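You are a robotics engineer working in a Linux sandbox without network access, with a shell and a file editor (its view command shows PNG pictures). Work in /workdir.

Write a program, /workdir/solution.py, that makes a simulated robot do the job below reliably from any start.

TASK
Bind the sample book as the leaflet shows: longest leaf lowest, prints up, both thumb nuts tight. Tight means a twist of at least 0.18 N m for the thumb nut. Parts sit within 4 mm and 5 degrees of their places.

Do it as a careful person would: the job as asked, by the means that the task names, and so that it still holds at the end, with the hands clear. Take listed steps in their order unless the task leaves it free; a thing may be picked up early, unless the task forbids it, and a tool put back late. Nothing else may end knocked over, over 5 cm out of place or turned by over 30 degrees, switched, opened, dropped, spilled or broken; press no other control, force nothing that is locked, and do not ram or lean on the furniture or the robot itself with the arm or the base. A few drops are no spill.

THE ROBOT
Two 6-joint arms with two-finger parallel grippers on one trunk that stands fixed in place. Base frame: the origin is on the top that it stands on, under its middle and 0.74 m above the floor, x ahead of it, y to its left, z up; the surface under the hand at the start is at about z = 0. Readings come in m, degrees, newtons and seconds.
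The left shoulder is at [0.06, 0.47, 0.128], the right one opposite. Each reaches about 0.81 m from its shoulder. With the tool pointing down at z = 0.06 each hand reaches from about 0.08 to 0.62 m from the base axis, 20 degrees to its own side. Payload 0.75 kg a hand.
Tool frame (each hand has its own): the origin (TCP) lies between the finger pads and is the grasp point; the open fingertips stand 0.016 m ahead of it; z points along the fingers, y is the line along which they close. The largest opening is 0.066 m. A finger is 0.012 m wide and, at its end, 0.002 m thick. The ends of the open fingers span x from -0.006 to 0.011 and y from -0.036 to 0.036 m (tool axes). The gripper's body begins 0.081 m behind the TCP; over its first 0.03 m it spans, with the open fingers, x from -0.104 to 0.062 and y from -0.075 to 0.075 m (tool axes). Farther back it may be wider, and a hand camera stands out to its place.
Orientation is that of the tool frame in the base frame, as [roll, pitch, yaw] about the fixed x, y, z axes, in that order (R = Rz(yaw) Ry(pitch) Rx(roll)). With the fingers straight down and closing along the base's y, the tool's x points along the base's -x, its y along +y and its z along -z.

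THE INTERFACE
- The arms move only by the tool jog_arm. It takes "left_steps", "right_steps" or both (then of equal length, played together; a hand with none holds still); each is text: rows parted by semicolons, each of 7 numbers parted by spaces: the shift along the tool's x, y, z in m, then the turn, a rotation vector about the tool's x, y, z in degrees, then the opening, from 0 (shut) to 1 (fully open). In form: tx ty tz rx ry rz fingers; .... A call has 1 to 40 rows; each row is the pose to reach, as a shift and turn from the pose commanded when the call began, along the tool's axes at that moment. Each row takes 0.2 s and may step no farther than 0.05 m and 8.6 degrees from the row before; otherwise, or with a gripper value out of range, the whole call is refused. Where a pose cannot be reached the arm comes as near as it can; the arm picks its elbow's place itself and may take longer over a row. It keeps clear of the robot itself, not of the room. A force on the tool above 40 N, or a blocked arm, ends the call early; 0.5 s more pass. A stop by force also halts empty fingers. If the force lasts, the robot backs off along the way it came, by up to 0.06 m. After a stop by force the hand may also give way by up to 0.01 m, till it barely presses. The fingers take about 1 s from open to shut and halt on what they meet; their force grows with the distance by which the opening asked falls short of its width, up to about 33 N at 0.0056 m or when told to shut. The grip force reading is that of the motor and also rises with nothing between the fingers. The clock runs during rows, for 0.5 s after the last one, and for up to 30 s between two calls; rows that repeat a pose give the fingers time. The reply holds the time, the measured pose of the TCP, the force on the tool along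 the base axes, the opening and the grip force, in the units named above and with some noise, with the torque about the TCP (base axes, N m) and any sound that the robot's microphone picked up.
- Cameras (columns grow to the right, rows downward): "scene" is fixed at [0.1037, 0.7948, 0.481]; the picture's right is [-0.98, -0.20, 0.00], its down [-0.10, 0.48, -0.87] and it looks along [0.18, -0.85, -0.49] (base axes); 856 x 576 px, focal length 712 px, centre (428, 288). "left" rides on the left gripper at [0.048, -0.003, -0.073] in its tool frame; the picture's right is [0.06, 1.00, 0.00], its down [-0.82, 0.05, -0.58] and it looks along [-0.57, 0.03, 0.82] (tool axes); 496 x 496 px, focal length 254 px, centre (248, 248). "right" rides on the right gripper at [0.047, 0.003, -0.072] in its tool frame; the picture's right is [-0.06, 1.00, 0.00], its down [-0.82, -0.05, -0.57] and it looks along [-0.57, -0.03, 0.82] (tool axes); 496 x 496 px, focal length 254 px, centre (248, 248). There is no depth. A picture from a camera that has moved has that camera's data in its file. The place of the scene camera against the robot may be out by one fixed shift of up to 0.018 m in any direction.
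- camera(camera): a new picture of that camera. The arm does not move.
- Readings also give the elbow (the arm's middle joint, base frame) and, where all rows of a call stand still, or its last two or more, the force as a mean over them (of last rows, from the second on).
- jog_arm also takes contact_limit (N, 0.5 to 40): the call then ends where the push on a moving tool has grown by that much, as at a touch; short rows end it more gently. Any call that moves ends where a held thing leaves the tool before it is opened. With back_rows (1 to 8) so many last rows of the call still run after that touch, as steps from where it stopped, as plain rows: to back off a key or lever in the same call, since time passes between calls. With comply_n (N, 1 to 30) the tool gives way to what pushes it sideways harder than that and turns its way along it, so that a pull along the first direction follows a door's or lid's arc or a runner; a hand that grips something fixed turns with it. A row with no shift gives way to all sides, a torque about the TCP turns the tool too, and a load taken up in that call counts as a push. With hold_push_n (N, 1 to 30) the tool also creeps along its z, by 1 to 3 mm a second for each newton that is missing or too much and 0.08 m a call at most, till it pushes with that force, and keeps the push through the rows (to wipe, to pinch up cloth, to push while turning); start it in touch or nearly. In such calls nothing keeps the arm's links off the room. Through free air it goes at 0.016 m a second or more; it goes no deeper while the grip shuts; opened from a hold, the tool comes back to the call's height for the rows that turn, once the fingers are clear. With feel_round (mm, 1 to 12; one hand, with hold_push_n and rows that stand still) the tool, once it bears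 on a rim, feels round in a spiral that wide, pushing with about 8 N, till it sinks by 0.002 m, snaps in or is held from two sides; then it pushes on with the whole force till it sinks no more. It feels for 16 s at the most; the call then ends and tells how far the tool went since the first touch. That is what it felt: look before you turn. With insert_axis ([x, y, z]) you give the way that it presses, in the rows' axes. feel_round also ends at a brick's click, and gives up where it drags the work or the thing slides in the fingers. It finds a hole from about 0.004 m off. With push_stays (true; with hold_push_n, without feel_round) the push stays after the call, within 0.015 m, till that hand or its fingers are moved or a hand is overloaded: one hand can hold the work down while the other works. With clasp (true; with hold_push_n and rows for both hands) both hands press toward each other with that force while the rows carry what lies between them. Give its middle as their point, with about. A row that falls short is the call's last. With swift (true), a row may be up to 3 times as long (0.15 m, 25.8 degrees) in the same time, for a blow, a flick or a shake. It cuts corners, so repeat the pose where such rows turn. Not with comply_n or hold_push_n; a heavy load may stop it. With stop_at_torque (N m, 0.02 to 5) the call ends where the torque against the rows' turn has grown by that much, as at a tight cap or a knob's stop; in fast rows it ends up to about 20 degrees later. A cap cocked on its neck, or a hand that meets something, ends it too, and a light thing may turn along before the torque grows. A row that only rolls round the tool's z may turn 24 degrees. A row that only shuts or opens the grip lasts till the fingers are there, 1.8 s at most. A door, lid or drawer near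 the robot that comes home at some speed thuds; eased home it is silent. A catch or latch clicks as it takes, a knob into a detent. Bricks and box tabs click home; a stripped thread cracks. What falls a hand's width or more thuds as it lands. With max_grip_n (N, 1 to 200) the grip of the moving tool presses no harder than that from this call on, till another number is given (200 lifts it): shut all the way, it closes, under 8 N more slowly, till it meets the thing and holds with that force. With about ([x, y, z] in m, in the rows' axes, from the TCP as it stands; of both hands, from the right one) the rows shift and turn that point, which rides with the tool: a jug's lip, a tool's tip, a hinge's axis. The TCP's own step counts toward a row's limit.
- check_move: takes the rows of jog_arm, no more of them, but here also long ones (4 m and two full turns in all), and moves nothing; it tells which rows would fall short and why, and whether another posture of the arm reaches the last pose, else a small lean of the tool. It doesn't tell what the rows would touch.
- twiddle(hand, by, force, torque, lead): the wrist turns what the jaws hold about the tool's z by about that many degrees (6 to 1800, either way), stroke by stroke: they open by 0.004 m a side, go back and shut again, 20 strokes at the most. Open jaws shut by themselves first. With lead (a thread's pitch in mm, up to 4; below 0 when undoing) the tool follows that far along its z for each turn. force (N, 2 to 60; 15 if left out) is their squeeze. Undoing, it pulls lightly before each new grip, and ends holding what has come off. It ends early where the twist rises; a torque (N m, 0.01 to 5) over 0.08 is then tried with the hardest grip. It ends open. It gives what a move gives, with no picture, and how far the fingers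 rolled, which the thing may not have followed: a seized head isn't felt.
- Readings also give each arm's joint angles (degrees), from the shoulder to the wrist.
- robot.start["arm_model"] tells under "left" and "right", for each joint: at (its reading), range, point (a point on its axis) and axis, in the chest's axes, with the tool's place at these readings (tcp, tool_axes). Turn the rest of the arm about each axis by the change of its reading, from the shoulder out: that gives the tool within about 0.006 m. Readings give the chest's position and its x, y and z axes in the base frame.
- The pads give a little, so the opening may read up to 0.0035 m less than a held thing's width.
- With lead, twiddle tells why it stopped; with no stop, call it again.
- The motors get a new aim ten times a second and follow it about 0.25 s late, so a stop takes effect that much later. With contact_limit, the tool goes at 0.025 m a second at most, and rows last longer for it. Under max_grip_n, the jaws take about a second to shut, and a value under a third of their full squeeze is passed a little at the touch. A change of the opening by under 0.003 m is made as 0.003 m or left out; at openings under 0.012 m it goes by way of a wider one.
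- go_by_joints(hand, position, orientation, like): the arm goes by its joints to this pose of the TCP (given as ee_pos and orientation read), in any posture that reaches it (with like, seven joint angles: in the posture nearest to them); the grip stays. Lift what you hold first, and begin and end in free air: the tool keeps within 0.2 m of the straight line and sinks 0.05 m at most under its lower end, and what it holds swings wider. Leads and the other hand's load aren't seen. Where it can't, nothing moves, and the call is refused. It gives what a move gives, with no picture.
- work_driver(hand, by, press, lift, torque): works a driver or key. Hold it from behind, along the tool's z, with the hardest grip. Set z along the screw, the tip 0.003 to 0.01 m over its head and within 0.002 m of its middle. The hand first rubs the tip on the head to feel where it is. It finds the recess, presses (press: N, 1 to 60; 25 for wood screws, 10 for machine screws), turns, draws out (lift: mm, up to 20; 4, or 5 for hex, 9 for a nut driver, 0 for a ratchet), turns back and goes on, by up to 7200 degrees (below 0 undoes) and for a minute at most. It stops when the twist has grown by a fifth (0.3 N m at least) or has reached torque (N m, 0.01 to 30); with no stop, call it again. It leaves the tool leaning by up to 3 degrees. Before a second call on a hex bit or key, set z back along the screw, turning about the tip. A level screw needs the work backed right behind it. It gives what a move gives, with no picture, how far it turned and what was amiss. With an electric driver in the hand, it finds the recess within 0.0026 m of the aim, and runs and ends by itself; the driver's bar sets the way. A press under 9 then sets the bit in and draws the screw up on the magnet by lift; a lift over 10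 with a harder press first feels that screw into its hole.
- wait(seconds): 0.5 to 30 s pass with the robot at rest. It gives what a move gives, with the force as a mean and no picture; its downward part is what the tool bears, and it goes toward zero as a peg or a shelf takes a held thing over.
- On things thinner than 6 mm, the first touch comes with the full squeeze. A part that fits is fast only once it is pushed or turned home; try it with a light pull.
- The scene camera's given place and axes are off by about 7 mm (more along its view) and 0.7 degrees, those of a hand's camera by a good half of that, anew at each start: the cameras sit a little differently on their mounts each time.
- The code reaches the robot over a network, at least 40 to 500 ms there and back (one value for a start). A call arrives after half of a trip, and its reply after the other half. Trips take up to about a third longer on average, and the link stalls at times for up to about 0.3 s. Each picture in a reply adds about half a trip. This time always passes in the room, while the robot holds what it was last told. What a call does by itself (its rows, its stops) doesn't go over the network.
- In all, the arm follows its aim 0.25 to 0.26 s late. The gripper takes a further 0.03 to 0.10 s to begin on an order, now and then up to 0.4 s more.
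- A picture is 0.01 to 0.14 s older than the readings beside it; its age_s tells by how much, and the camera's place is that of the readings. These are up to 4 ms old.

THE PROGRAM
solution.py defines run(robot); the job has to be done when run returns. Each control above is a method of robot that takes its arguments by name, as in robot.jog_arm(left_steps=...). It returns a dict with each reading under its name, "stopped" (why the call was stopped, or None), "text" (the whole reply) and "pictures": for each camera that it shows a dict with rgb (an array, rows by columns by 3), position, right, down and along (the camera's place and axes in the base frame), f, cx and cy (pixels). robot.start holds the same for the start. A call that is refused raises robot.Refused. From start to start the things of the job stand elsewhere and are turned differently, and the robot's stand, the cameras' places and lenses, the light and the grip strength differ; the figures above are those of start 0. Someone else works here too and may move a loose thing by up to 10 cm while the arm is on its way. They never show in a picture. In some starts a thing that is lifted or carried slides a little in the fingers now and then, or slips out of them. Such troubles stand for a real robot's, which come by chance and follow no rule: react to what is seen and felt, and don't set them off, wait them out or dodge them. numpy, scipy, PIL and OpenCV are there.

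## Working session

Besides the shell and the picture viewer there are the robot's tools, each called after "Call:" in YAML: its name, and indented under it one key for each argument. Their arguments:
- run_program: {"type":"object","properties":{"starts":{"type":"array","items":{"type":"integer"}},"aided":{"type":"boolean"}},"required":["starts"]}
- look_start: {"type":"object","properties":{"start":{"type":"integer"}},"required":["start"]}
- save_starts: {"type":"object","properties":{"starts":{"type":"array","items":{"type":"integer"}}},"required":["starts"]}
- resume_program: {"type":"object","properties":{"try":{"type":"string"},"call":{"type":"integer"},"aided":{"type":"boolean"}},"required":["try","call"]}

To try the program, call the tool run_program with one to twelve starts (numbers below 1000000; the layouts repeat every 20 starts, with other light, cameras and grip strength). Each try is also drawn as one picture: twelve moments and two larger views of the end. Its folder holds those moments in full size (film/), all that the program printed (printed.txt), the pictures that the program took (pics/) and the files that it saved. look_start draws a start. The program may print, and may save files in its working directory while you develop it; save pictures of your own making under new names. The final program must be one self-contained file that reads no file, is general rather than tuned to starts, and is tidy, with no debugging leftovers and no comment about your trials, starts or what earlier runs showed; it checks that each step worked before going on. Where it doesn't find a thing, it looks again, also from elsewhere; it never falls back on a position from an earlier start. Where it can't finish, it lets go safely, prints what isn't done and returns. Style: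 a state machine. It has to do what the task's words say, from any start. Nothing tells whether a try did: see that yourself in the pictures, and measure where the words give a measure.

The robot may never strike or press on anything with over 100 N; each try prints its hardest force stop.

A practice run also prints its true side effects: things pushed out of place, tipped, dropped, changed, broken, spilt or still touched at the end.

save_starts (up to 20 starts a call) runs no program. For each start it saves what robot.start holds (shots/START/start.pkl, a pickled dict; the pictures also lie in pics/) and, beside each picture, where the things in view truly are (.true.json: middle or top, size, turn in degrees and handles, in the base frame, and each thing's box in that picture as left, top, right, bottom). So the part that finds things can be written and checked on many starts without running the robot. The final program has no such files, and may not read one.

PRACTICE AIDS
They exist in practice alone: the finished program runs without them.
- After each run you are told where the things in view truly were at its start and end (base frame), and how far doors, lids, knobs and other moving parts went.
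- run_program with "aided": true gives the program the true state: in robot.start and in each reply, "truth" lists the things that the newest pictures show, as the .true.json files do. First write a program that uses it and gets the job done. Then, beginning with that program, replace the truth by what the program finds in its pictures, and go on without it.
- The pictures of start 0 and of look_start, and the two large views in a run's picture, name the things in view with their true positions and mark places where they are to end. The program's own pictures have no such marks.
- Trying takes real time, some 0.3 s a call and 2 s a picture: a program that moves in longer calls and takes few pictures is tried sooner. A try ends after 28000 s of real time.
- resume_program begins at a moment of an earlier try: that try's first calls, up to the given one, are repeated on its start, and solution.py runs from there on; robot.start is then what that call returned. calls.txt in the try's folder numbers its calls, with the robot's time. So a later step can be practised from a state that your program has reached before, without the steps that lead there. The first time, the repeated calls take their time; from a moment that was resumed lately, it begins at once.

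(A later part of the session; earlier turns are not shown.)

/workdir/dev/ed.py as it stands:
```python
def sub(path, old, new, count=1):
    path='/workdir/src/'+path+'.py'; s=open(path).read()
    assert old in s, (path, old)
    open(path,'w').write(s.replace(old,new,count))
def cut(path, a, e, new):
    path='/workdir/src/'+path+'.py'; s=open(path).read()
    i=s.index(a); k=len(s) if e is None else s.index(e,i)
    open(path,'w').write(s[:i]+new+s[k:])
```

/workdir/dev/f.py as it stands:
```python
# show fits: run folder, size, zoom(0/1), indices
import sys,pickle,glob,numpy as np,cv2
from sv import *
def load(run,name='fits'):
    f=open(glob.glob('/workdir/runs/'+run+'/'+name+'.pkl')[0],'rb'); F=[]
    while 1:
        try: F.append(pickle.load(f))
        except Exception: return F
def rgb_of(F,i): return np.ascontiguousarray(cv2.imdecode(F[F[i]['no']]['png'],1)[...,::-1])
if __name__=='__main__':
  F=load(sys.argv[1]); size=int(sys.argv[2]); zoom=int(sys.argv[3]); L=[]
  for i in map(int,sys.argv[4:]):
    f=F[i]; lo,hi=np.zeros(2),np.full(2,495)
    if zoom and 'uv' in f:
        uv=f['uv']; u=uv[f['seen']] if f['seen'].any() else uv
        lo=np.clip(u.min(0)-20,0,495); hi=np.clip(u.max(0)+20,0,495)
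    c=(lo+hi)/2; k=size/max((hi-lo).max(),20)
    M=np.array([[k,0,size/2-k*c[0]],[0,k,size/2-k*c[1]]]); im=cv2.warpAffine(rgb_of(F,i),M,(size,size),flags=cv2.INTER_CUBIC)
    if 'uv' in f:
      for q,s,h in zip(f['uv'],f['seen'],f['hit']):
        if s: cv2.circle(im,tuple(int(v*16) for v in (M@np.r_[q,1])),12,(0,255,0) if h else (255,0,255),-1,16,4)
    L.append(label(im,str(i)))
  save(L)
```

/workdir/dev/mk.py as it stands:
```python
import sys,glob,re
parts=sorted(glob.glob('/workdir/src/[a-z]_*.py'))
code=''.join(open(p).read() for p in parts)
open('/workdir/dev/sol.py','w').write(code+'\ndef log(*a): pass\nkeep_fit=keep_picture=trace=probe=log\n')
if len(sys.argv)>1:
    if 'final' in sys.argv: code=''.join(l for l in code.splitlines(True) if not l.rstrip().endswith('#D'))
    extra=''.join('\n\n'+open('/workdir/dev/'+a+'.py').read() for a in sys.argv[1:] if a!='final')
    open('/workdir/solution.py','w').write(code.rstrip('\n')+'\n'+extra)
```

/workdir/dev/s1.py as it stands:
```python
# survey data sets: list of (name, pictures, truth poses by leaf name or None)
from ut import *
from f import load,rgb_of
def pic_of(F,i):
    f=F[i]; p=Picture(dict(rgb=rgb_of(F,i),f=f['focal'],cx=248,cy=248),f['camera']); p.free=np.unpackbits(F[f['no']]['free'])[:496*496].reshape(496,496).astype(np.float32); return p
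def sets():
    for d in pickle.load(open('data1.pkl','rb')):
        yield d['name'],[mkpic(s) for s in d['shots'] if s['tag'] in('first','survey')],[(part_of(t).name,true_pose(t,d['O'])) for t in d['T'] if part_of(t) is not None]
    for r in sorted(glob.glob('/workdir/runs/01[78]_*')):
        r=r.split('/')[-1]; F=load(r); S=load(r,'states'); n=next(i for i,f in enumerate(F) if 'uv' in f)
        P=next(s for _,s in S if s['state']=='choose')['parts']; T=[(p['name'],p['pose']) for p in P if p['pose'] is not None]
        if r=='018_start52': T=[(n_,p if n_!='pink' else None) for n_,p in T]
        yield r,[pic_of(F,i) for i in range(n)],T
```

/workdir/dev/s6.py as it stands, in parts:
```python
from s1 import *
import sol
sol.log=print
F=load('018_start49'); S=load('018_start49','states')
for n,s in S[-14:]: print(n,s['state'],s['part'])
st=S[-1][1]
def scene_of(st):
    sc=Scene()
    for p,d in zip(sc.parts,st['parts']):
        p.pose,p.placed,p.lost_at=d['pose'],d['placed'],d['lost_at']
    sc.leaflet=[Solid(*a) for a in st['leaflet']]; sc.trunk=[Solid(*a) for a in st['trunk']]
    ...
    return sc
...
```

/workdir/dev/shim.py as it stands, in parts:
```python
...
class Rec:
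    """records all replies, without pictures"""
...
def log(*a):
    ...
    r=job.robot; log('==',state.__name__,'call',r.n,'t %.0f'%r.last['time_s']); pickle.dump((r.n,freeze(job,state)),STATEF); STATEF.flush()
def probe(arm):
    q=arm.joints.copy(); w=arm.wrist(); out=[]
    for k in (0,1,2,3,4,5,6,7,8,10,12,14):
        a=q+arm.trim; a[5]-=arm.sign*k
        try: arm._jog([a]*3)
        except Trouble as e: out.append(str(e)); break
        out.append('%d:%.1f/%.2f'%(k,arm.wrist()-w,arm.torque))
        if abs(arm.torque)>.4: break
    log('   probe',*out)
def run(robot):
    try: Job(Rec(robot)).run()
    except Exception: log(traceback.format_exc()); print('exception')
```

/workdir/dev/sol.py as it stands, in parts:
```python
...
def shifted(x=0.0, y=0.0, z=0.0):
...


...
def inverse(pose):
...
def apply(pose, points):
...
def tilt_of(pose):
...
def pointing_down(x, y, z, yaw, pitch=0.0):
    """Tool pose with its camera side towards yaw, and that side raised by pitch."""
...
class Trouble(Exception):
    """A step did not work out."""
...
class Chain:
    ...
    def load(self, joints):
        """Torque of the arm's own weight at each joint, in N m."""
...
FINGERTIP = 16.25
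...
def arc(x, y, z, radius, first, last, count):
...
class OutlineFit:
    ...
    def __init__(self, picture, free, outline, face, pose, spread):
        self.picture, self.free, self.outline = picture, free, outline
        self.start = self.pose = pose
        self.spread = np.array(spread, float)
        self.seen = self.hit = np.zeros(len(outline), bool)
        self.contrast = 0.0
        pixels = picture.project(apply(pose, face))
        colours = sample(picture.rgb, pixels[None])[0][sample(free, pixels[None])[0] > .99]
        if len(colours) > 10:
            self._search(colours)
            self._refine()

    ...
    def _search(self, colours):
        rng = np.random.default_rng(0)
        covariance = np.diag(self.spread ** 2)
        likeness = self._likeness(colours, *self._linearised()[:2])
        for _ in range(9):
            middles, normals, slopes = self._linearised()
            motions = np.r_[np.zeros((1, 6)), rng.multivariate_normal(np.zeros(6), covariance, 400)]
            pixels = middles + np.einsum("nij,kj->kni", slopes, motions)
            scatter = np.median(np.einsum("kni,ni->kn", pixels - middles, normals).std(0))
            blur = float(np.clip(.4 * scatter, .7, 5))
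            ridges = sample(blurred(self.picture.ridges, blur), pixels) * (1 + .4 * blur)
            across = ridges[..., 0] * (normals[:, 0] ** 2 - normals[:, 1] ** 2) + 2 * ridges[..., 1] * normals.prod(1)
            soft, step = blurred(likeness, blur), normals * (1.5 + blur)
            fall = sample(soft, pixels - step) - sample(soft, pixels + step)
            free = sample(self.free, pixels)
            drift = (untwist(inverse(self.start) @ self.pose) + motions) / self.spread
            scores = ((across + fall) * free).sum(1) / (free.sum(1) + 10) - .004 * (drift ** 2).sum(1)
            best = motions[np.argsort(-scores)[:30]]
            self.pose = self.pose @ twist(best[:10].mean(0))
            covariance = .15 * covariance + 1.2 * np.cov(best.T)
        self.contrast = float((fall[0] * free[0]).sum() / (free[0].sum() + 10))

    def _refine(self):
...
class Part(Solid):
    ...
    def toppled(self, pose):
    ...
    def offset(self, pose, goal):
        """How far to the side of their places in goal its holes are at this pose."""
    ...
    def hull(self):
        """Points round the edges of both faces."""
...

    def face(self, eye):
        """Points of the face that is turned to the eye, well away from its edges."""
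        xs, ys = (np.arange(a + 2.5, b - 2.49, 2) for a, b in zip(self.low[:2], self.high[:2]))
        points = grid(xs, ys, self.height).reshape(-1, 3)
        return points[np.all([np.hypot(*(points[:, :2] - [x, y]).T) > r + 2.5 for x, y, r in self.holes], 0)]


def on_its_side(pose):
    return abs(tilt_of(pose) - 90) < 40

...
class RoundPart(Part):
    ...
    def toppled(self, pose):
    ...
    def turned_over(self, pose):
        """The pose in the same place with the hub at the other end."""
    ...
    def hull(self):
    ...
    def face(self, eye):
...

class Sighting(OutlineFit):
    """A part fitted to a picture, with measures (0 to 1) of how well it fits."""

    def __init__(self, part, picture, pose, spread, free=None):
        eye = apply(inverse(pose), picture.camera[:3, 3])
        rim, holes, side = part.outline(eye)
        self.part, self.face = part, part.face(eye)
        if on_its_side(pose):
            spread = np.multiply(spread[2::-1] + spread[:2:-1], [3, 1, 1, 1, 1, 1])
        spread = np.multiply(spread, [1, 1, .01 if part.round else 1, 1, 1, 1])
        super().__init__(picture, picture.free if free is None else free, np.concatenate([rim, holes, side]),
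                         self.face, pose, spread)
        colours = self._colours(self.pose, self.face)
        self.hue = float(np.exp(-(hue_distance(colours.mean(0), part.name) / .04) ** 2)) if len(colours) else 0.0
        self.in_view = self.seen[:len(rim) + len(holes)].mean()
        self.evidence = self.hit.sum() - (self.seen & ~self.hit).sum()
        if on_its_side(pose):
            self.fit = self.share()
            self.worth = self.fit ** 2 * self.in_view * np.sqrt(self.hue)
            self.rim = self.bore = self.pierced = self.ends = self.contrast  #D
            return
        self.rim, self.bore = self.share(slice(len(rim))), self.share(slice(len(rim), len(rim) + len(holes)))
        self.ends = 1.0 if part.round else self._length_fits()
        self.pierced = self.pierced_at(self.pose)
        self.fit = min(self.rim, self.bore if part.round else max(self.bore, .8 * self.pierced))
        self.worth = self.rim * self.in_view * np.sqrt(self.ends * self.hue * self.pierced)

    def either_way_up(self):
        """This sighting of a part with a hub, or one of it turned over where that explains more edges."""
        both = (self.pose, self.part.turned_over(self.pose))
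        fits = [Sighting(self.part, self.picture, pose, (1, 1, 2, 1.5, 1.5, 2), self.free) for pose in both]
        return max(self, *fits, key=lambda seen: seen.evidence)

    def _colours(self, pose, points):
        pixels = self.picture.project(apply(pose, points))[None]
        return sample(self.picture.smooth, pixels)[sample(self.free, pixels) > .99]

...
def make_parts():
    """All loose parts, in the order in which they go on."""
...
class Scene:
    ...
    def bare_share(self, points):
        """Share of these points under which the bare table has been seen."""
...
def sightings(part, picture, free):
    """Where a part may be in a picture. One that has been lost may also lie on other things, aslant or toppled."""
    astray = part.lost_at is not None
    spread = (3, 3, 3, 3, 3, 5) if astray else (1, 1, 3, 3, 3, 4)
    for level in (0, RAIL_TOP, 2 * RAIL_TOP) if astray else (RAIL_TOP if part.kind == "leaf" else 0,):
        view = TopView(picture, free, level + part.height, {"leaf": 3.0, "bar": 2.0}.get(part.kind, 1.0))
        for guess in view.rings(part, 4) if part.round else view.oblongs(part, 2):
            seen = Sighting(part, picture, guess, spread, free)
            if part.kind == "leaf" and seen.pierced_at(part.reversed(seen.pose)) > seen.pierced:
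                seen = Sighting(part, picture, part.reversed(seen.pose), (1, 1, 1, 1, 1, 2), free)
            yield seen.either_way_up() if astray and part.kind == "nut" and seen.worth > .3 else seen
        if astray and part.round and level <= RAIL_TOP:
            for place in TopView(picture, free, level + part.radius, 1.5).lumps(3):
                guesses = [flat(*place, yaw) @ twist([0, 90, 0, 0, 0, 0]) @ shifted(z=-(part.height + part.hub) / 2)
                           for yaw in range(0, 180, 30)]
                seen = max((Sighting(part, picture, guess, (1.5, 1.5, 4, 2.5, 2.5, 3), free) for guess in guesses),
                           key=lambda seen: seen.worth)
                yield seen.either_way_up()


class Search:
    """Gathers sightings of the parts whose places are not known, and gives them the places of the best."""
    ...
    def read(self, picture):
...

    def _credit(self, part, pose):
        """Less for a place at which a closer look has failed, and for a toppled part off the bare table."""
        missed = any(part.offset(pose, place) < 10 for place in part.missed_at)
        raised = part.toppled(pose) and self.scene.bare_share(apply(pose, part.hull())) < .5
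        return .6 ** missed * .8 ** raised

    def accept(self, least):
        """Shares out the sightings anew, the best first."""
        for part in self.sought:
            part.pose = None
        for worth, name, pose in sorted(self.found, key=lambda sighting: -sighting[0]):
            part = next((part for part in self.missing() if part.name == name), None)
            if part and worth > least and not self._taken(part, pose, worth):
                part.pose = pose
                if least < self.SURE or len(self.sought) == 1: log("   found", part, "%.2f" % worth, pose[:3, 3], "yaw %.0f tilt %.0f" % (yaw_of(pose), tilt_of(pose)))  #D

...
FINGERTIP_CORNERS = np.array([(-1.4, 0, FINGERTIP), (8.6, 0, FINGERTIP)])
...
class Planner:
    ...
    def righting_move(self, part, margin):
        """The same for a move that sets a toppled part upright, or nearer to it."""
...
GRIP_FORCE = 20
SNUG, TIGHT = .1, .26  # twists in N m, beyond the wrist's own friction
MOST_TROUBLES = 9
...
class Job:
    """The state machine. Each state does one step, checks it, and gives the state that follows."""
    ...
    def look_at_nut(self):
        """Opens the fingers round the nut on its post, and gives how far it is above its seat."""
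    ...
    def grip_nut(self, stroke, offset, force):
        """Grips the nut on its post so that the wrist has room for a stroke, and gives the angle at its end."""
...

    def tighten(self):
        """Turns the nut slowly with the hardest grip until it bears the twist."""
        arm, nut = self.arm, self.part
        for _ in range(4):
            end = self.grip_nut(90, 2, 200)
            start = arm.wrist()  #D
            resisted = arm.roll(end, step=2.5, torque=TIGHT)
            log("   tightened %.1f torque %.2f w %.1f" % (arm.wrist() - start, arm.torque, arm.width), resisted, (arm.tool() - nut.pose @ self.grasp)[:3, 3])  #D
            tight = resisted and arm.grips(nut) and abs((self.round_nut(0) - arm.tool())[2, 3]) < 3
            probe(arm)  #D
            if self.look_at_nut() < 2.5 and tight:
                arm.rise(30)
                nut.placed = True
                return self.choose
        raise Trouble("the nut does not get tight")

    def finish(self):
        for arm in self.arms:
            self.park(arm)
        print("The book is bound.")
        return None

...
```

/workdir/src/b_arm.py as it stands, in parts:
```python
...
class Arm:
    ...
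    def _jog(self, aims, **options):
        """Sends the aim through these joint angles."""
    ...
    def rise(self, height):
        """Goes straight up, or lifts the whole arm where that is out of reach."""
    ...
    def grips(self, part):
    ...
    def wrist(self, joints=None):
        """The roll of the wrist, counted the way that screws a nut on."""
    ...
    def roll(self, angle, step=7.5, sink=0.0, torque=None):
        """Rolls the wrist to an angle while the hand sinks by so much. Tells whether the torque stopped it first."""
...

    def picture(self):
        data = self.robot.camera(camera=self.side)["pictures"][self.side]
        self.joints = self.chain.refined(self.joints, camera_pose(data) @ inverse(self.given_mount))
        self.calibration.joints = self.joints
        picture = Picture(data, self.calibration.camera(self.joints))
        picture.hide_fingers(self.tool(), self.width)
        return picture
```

```bash
cd /workdir/dev; export OMP_NUM_THREADS=1 OPENBLAS_NUM_THREADS=1; python3 - <<'E'
from ed import *
sub('b_arm','''    def picture(self):''','''    def twist_borne(self):
        """Leans on the wrist by a few degrees the way that screws on, and reads the twist there in N m."""
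        self._jog([self.joints + self.trim - [0, 0, 0, 0, 0, 3 * self.sign]] * 4)
        return self.torque

    def picture(self):''')
cut('i_job','    def tighten','    def finish','''    def tighten(self):
        """Turns the nut slowly with the hardest grip until it stops the wrist, and measures the twist it bears."""
        arm, nut = self.arm, self.part
        for _ in range(8):
            resisted = arm.roll(self.grip_nut(90, 2, 200), step=2.5, torque=TIGHT)
            borne = arm.twist_borne() if resisted and arm.grips(nut) else 0.0
            log("   tightened to %.1f borne %.2f w %.1f" % (arm.wrist(), borne, arm.width), resisted, (arm.tool() - nut.pose @ self.grasp)[:3, 3])  #D
            if self.look_at_nut() < 2.5 and borne >= TIGHT:
                arm.rise(30)
                nut.placed = True
                return self.choose
        raise Trouble("the nut does not get tight")

''')
sub('i_job','SNUG, TIGHT = .1, .26  # twists in N m, beyond the wrist\'s own friction','SNUG, TIGHT = .1, .26  # twists in N m; the second leaves room for the wrist\'s friction over the 0.18 asked')
s=open('shim.py').read(); i=s.index('def probe'); k=s.index('def run(robot)'); open('shim.py','w').write(s[:i]+s[k:])
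E
cat > x9.py <<'E'
_righting=righting_grasps
def toppling(part):
    pose=part.pose; centre=apply(pose,(0,0,(part.hub+part.height)/2)); floor=apply(pose,part.hull())[:,2].min()
    bearing=np.degrees(np.arctan2(pose[1,2],pose[0,2]))
    for (first,second),yaw in itertools.product(((-38,42),(40,-40),(-30,42),(-20,42)),(bearing,bearing+180)):
        tool=pointing_down(*centre,yaw,first)@shifted(-3.5,0,6-FINGERTIP)
        tool=shifted(z=max(0,floor+1.5-apply(tool,FINGERTIP_CORNERS)[:,2].min()))@tool
        grasp=inverse(pose)@tool; goal=pointing_down(0,0,0,0,second)@inverse(grasp)
        lowest=min(apply(goal,part.hull())[:,2].min(),apply(goal@grasp,FINGERTIP_CORNERS)[:,2].min()-1)
        if tilt_of(goal)>tilt_of(pose)+50: yield grasp,shifted(z=4-lowest)@goal
class Test(Job):
    todo=None
    def choose(s):
        global righting_grasps
        P=s.scene.parts
        if s.todo is None:
            s.todo={8:1,9:1,11:1,12:2}
            for i,p in enumerate(P): p.placed=i not in s.todo
        part=next((p for p in P if not p.placed),None)
        if part is not None:
            i=P.index(part); vars(part).pop('toppled',None)
            T=[t for t in s.robot.last.get('truth',[]) if part.name in t['name']]
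            log('TRUTH',[(np.round(apply(s.arms[0].calibration.base,np.array(t['centre'])*1e3)),np.round(np.array(t['size'])*1e3)) for t in T])
            if part.pose is not None and s.todo[i]:
                s.todo[i]-=1; righting_grasps=toppling; s.part=part; s.troubles=0
                try:
                    for m in (1,.4):
                        mv=s.planner.righting_move(part,m)
                        if mv: break
                finally: righting_grasps=_righting
                if mv:
                    s.arm,s.grasp,part.pose,s.goal=mv; log('TOPPLE',part,s.arm.side,s.goal[:3,3],tilt_of(s.goal)); s.force=True
                    return s.reach
            elif part.pose is not None and not part.toppled(part.pose):
                log('UPRIGHT',part,part.pose[:3,3]); part.placed=True; return s.choose
        return Job.choose(s)
    def grip(s):
        if getattr(s,'force',0):
            s.force=False; s.part.toppled=lambda pose:True
            try: return Job.grip(s)
            finally: vars(s.part).pop('toppled')
        return Job.grip(s)
def run(robot):
    try: Test(Rec(robot)).run()
    except Exception: log(traceback.format_exc()); print('exception')
E
python3 mk.py shim x9; python3 -c "import sys; sys.path.insert(0,'/workdir'); import os; os.chdir('/tmp'); import solution"
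```

```text
(no output)
```

Call:
run_program:
  starts: [10,15]
  aided: true

```text
start 10: the program ran to its end; ended at 547 s after 197 calls; force stops 0; side effects: none; picture: runs/024_start10/film.png
truly, at the start (base frame, m): blue wave leaf middle [0.317, 0.309, 0.016], turned -92.0 degrees; red fern leaf middle [0.16, -0.235, 0.016], turned -90.0 degrees; green grass leaf middle [0.167, 0.286, 0.016], turned 91.0 degrees; purple vine leaf middle [0.322, -0.239, 0.016], turned -86.0 degrees; yellow lozenge leaf middle [0.245, 0.265, 0.016], turned -90.0 degrees; grey scroll leaf middle [0.245, -0.345, 0.016], turned -90.0 degrees; pink blossom leaf middle [0.24, -0.186, 0.016], turned 89.0 degrees; cream title leaf middle [0.245, 0.411, 0.016], turned -90.0 degrees; binding bar middle [0.373, -0.056, 0.005], turned 161.0 degrees; spacer collar middle [0.401, 0.114, 0.012], turned -159.0 degrees; spacer collar middle [0.4, 0.167, 0.012], turned 155.0 degrees; thumb nut middle [0.325, 0.134, 0.007], turned -59.0 degrees; thumb nut middle [0.321, 0.034, 0.007], turned -73.0 degrees; sample book back middle [0.205, 0.03, 0.028], turned -90.0 degrees; sample book leaflet middle [0.547, -0.002, 0.133], turned -89.0 degrees
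truly, at the end (base frame, m): blue wave leaf middle [0.317, 0.309, 0.016], turned -92.0 degrees; red fern leaf middle [0.16, -0.235, 0.016], turned -90.0 degrees; green grass leaf middle [0.167, 0.286, 0.016], turned 91.0 degrees; purple vine leaf middle [0.322, -0.239, 0.016], turned -86.0 degrees; yellow lozenge leaf middle [0.245, 0.265, 0.016], turned -90.0 degrees; grey scroll leaf middle [0.245, -0.345, 0.016], turned -90.0 degrees; pink blossom leaf middle [0.24, -0.186, 0.016], turned 89.0 degrees; cream title leaf middle [0.245, 0.411, 0.016], turned -90.0 degrees; binding bar middle [0.373, -0.056, 0.005], turned 161.0 degrees; spacer collar middle [0.328, -0.022, 0.012], turned 162.0 degrees; spacer collar middle [0.325, 0.079, 0.012], turned -133.0 degrees; thumb nut middle [0.374, 0.061, 0.007], turned 143.0 degrees; thumb nut middle [0.332, 0.034, 0.007], turned -52.0 degrees
While in reach: the nut has moved
While in reach: the nut has moved
The book is bound.

start 15: the program ran to its end; ended at 548 s after 170 calls; force stops 0; side effects: none; picture: runs/024_start15/film.png
truly, at the start (base frame, m): blue wave leaf middle [0.38, 0.255, 0.016], turned -90.0 degrees; red fern leaf middle [0.21, -0.285, 0.016], turned -90.0 degrees; green grass leaf middle [0.21, 0.24, 0.016], turned 90.0 degrees; purple vine leaf middle [0.38, -0.275, 0.016], turned -90.0 degrees; yellow lozenge leaf middle [0.295, 0.215, 0.016], turned -90.0 degrees; grey scroll leaf middle [0.295, -0.395, 0.016], turned -90.0 degrees; pink blossom leaf middle [0.29, -0.246, 0.016], turned 92.0 degrees; cream title leaf middle [0.289, 0.347, 0.016], turned -92.0 degrees; binding bar middle [0.381, 0.029, 0.005], turned -155.0 degrees; spacer collar middle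 [0.169, -0.055, 0.012], turned 79.0 degrees; spacer collar middle [0.453, -0.122, 0.012], turned 85.0 degrees; thumb nut middle [0.14, -0.106, 0.007], turned -148.0 degrees; thumb nut middle [0.462, 0.013, 0.007], turned 154.0 degrees; sample book back middle [0.255, -0.02, 0.028], turned -90.0 degrees; sample book leaflet middle [0.61, -0.044, 0.133], turned -88.0 degrees
truly, at the end (base frame, m): blue wave leaf middle [0.38, 0.255, 0.016], turned -90.0 degrees; red fern leaf middle [0.21, -0.285, 0.016], turned -90.0 degrees; green grass leaf middle [0.21, 0.24, 0.016], turned 90.0 degrees; purple vine leaf middle [0.38, -0.275, 0.016], turned -90.0 degrees; yellow lozenge leaf middle [0.295, 0.215, 0.016], turned -90.0 degrees; grey scroll leaf middle [0.295, -0.395, 0.016], turned -90.0 degrees; pink blossom leaf middle [0.29, -0.246, 0.016], turned 92.0 degrees; cream title leaf middle [0.289, 0.347, 0.016], turned -92.0 degrees; binding bar middle [0.381, 0.029, 0.005], turned -155.0 degrees; spacer collar middle [0.169, -0.055, 0.012], turned 79.0 degrees; spacer collar middle [0.381, -0.074, 0.012], turned 147.0 degrees; thumb nut middle [0.14, -0.106, 0.007], turned -148.0 degrees; thumb nut middle [0.449, -0.016, 0.007], turned 162.0 degrees
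While in reach: the collar is not where it was
While in reach: the nut is not where it was
While in reach: the nut is not where it was
The book is bound.
```

```bash
cd /workdir/dev; for r in 024_start10 024_start15; do echo == $r; grep -v "^   print\|^== \|   miss\|TRUTH\|picture" ../runs/$r/log.txt | sed -n '/TOPPLE/,$p' | sed 's/  */ /g' | cut -c1-120 | grep -v "^ fit" | head -70; done
```

```text
== 024_start10
TOPPLE collar left [121.22 -71.42 13.85] 79.52537690489132
 grip width 18.0 [ 0.06 0.29 -0.08 -0.27 0.48 0.31]
 found collar 0.83 [120.18 -71.23 10.13] yaw -94 tilt 90
PLAN collar left yaw -179 tilt 54 [120.18 -71.23 10.13] -94 [123.85 -49.04 5.58] -40
 grip width 18.0 [-0.12 0.3 -0.07 -0.81 -0.29 0.09]
 found collar 0.97 [122.65 -51.63 -1.08] yaw 0 tilt 1
UPRIGHT collar [122.65 -51.63 -1.08]
TOPPLE collar left [203.78 28.57 13.92] 79.75973197395258
 grip width 17.7 [-0.17 0.32 0.54 -0.6 -0.42 0.3 ]
 found collar 0.88 [201.49 28.05 19.82] yaw 102 tilt 90
PLAN collar left yaw 179 tilt 53 [201.49 28.05 19.82] 102 [123.66 50.49 5.53] -20
 grip width 18.0 [ 0.01 -0.24 -0.28 -0.73 -0.53 0.54]
 found collar 0.97 [121.03 48.84 1.2 ] yaw 0 tilt 1
UPRIGHT collar [121.03 48.84 1.2 ]
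TOPPLE nut left [218.67 -0. 17.13] 79.87822098614357
 grip width 25.2 [ 0.16 0.13 -0.16 0.35 0.56 0.08]
 found nut 0.68 [214.68 0.66 13.86] yaw -17 tilt 91
PLAN nut left yaw 179 tilt 64 [214.68 0.66 13.86] -17 [172.55 29.24 8.31] -60
 either 27 42 0.83 tilt 91
 grip width 25.2 [ 0.07 -0.01 0.04 1.23 0.05 0.48]
 found nut 0.93 [167.29 32.33 15.35] yaw 0 tilt 1
UPRIGHT nut [167.29 32.33 15.35]
TOPPLE nut left [121.76 118.37 17.14] 79.79177103602862
 grip width 27.0 [-0.32 -0.05 -0.06 -0.03 -1.09 0.64]
 found nut 0.67 [119.07 113.25 13.28] yaw -72 tilt 89
TOPPLE nut left [123.06 -11.01 21.57] 168.957943934152
 either 38 38 0.69 tilt 91
TROUBLE reach the nut has moved [48.099999999999994, 66.10000000000001]
PLAN nut left yaw -179 tilt 65 [123.3 94.53 15.05] -74 [127.49 4.31 8.47] -120
 either 40 54 0.92 tilt 89
TROUBLE reach the nut has moved [48.099999999999994, 66.10000000000001]
PLAN nut left yaw 179 tilt 63 [119.62 113.87 15.44] -69 [127.36 4.09 7.98] -120
 either 42 44 0.84 tilt 90
 grip width 25.2 [ 0.13 0.17 0.32 0.37 0.93 -0.19]
 found nut 0.63 [126.93 7.06 14.91] yaw 0 tilt 1
UPRIGHT nut [126.93 7.06 14.91]
== 024_start15
TOPPLE collar right [178.78 -3.57 14.06] 79.73460333968734
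TROUBLE reach the collar is not where it was [65.9, 40.0]
 found collar 0.58 [-86.63 -33.87 -0.12] yaw 0 tilt 1
UPRIGHT collar [-86.63 -33.87 -0.12]
TOPPLE collar right [178.78 -3.57 14.02] 79.70367521922373
 grip width 17.9 [ 0.2 -0.2 0.25 0.09 1.08 0.03]
 found collar 0.92 [172.72 -32.95 10.82] yaw 94 tilt 89
PLAN collar right yaw 179 tilt 125 [172.72 -32.95 10.82] 94 [126.26 -42.88 29.04] 80
 grip width 18.2 [ 0.16 -0.13 -0.18 -0.01 -1.04 -0.15]
 found collar 0.92 [125.54 -53.34 6.89] yaw -0 tilt 2
UPRIGHT collar [125.54 -53.34 6.89]
TOPPLE nut left [178.24 -68.39 17.01] 79.93035371581384
 grip width 26.6 [0.07 0.14 0.2 0.47 0.25 0.38]
 found nut 0.75 [178.74 -68.32 13.76] yaw -86 tilt 90
PLAN nut left yaw 179 tilt 59 [178.74 -68.32 13.76] -86 [195.55 3.74 8.26] -40
 either 23 70 0.84 tilt 90
 grip width 25.6 [-0.62 -0.14 0.42 1.08 0.43 0.94]
 found nut 0.86 [193.73 3.14 5.49] yaw -0 tilt 1
UPRIGHT nut [193.73 3.14 5.49]
TOPPLE nut right [178.24 -31.64 17.39] 79.7418283843008
TROUBLE reach the nut is not where it was [37.400000000000006, 48.0]
 found nut 0.80 [-111.67 -71.88 22.2 ] yaw -0 tilt 5
TOPPLE nut right [178.15 -32.11 16.81] 75.27487186763493
 either 35 -42 0.19 tilt 5
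TROUBLE reach the nut is not where it was [37.400000000000006, 48.0]
 found nut 0.74 [-99.18 -66.94 26.06] yaw -0 tilt 3
UPRIGHT nut [-99.18 -66.94 26.06]
```

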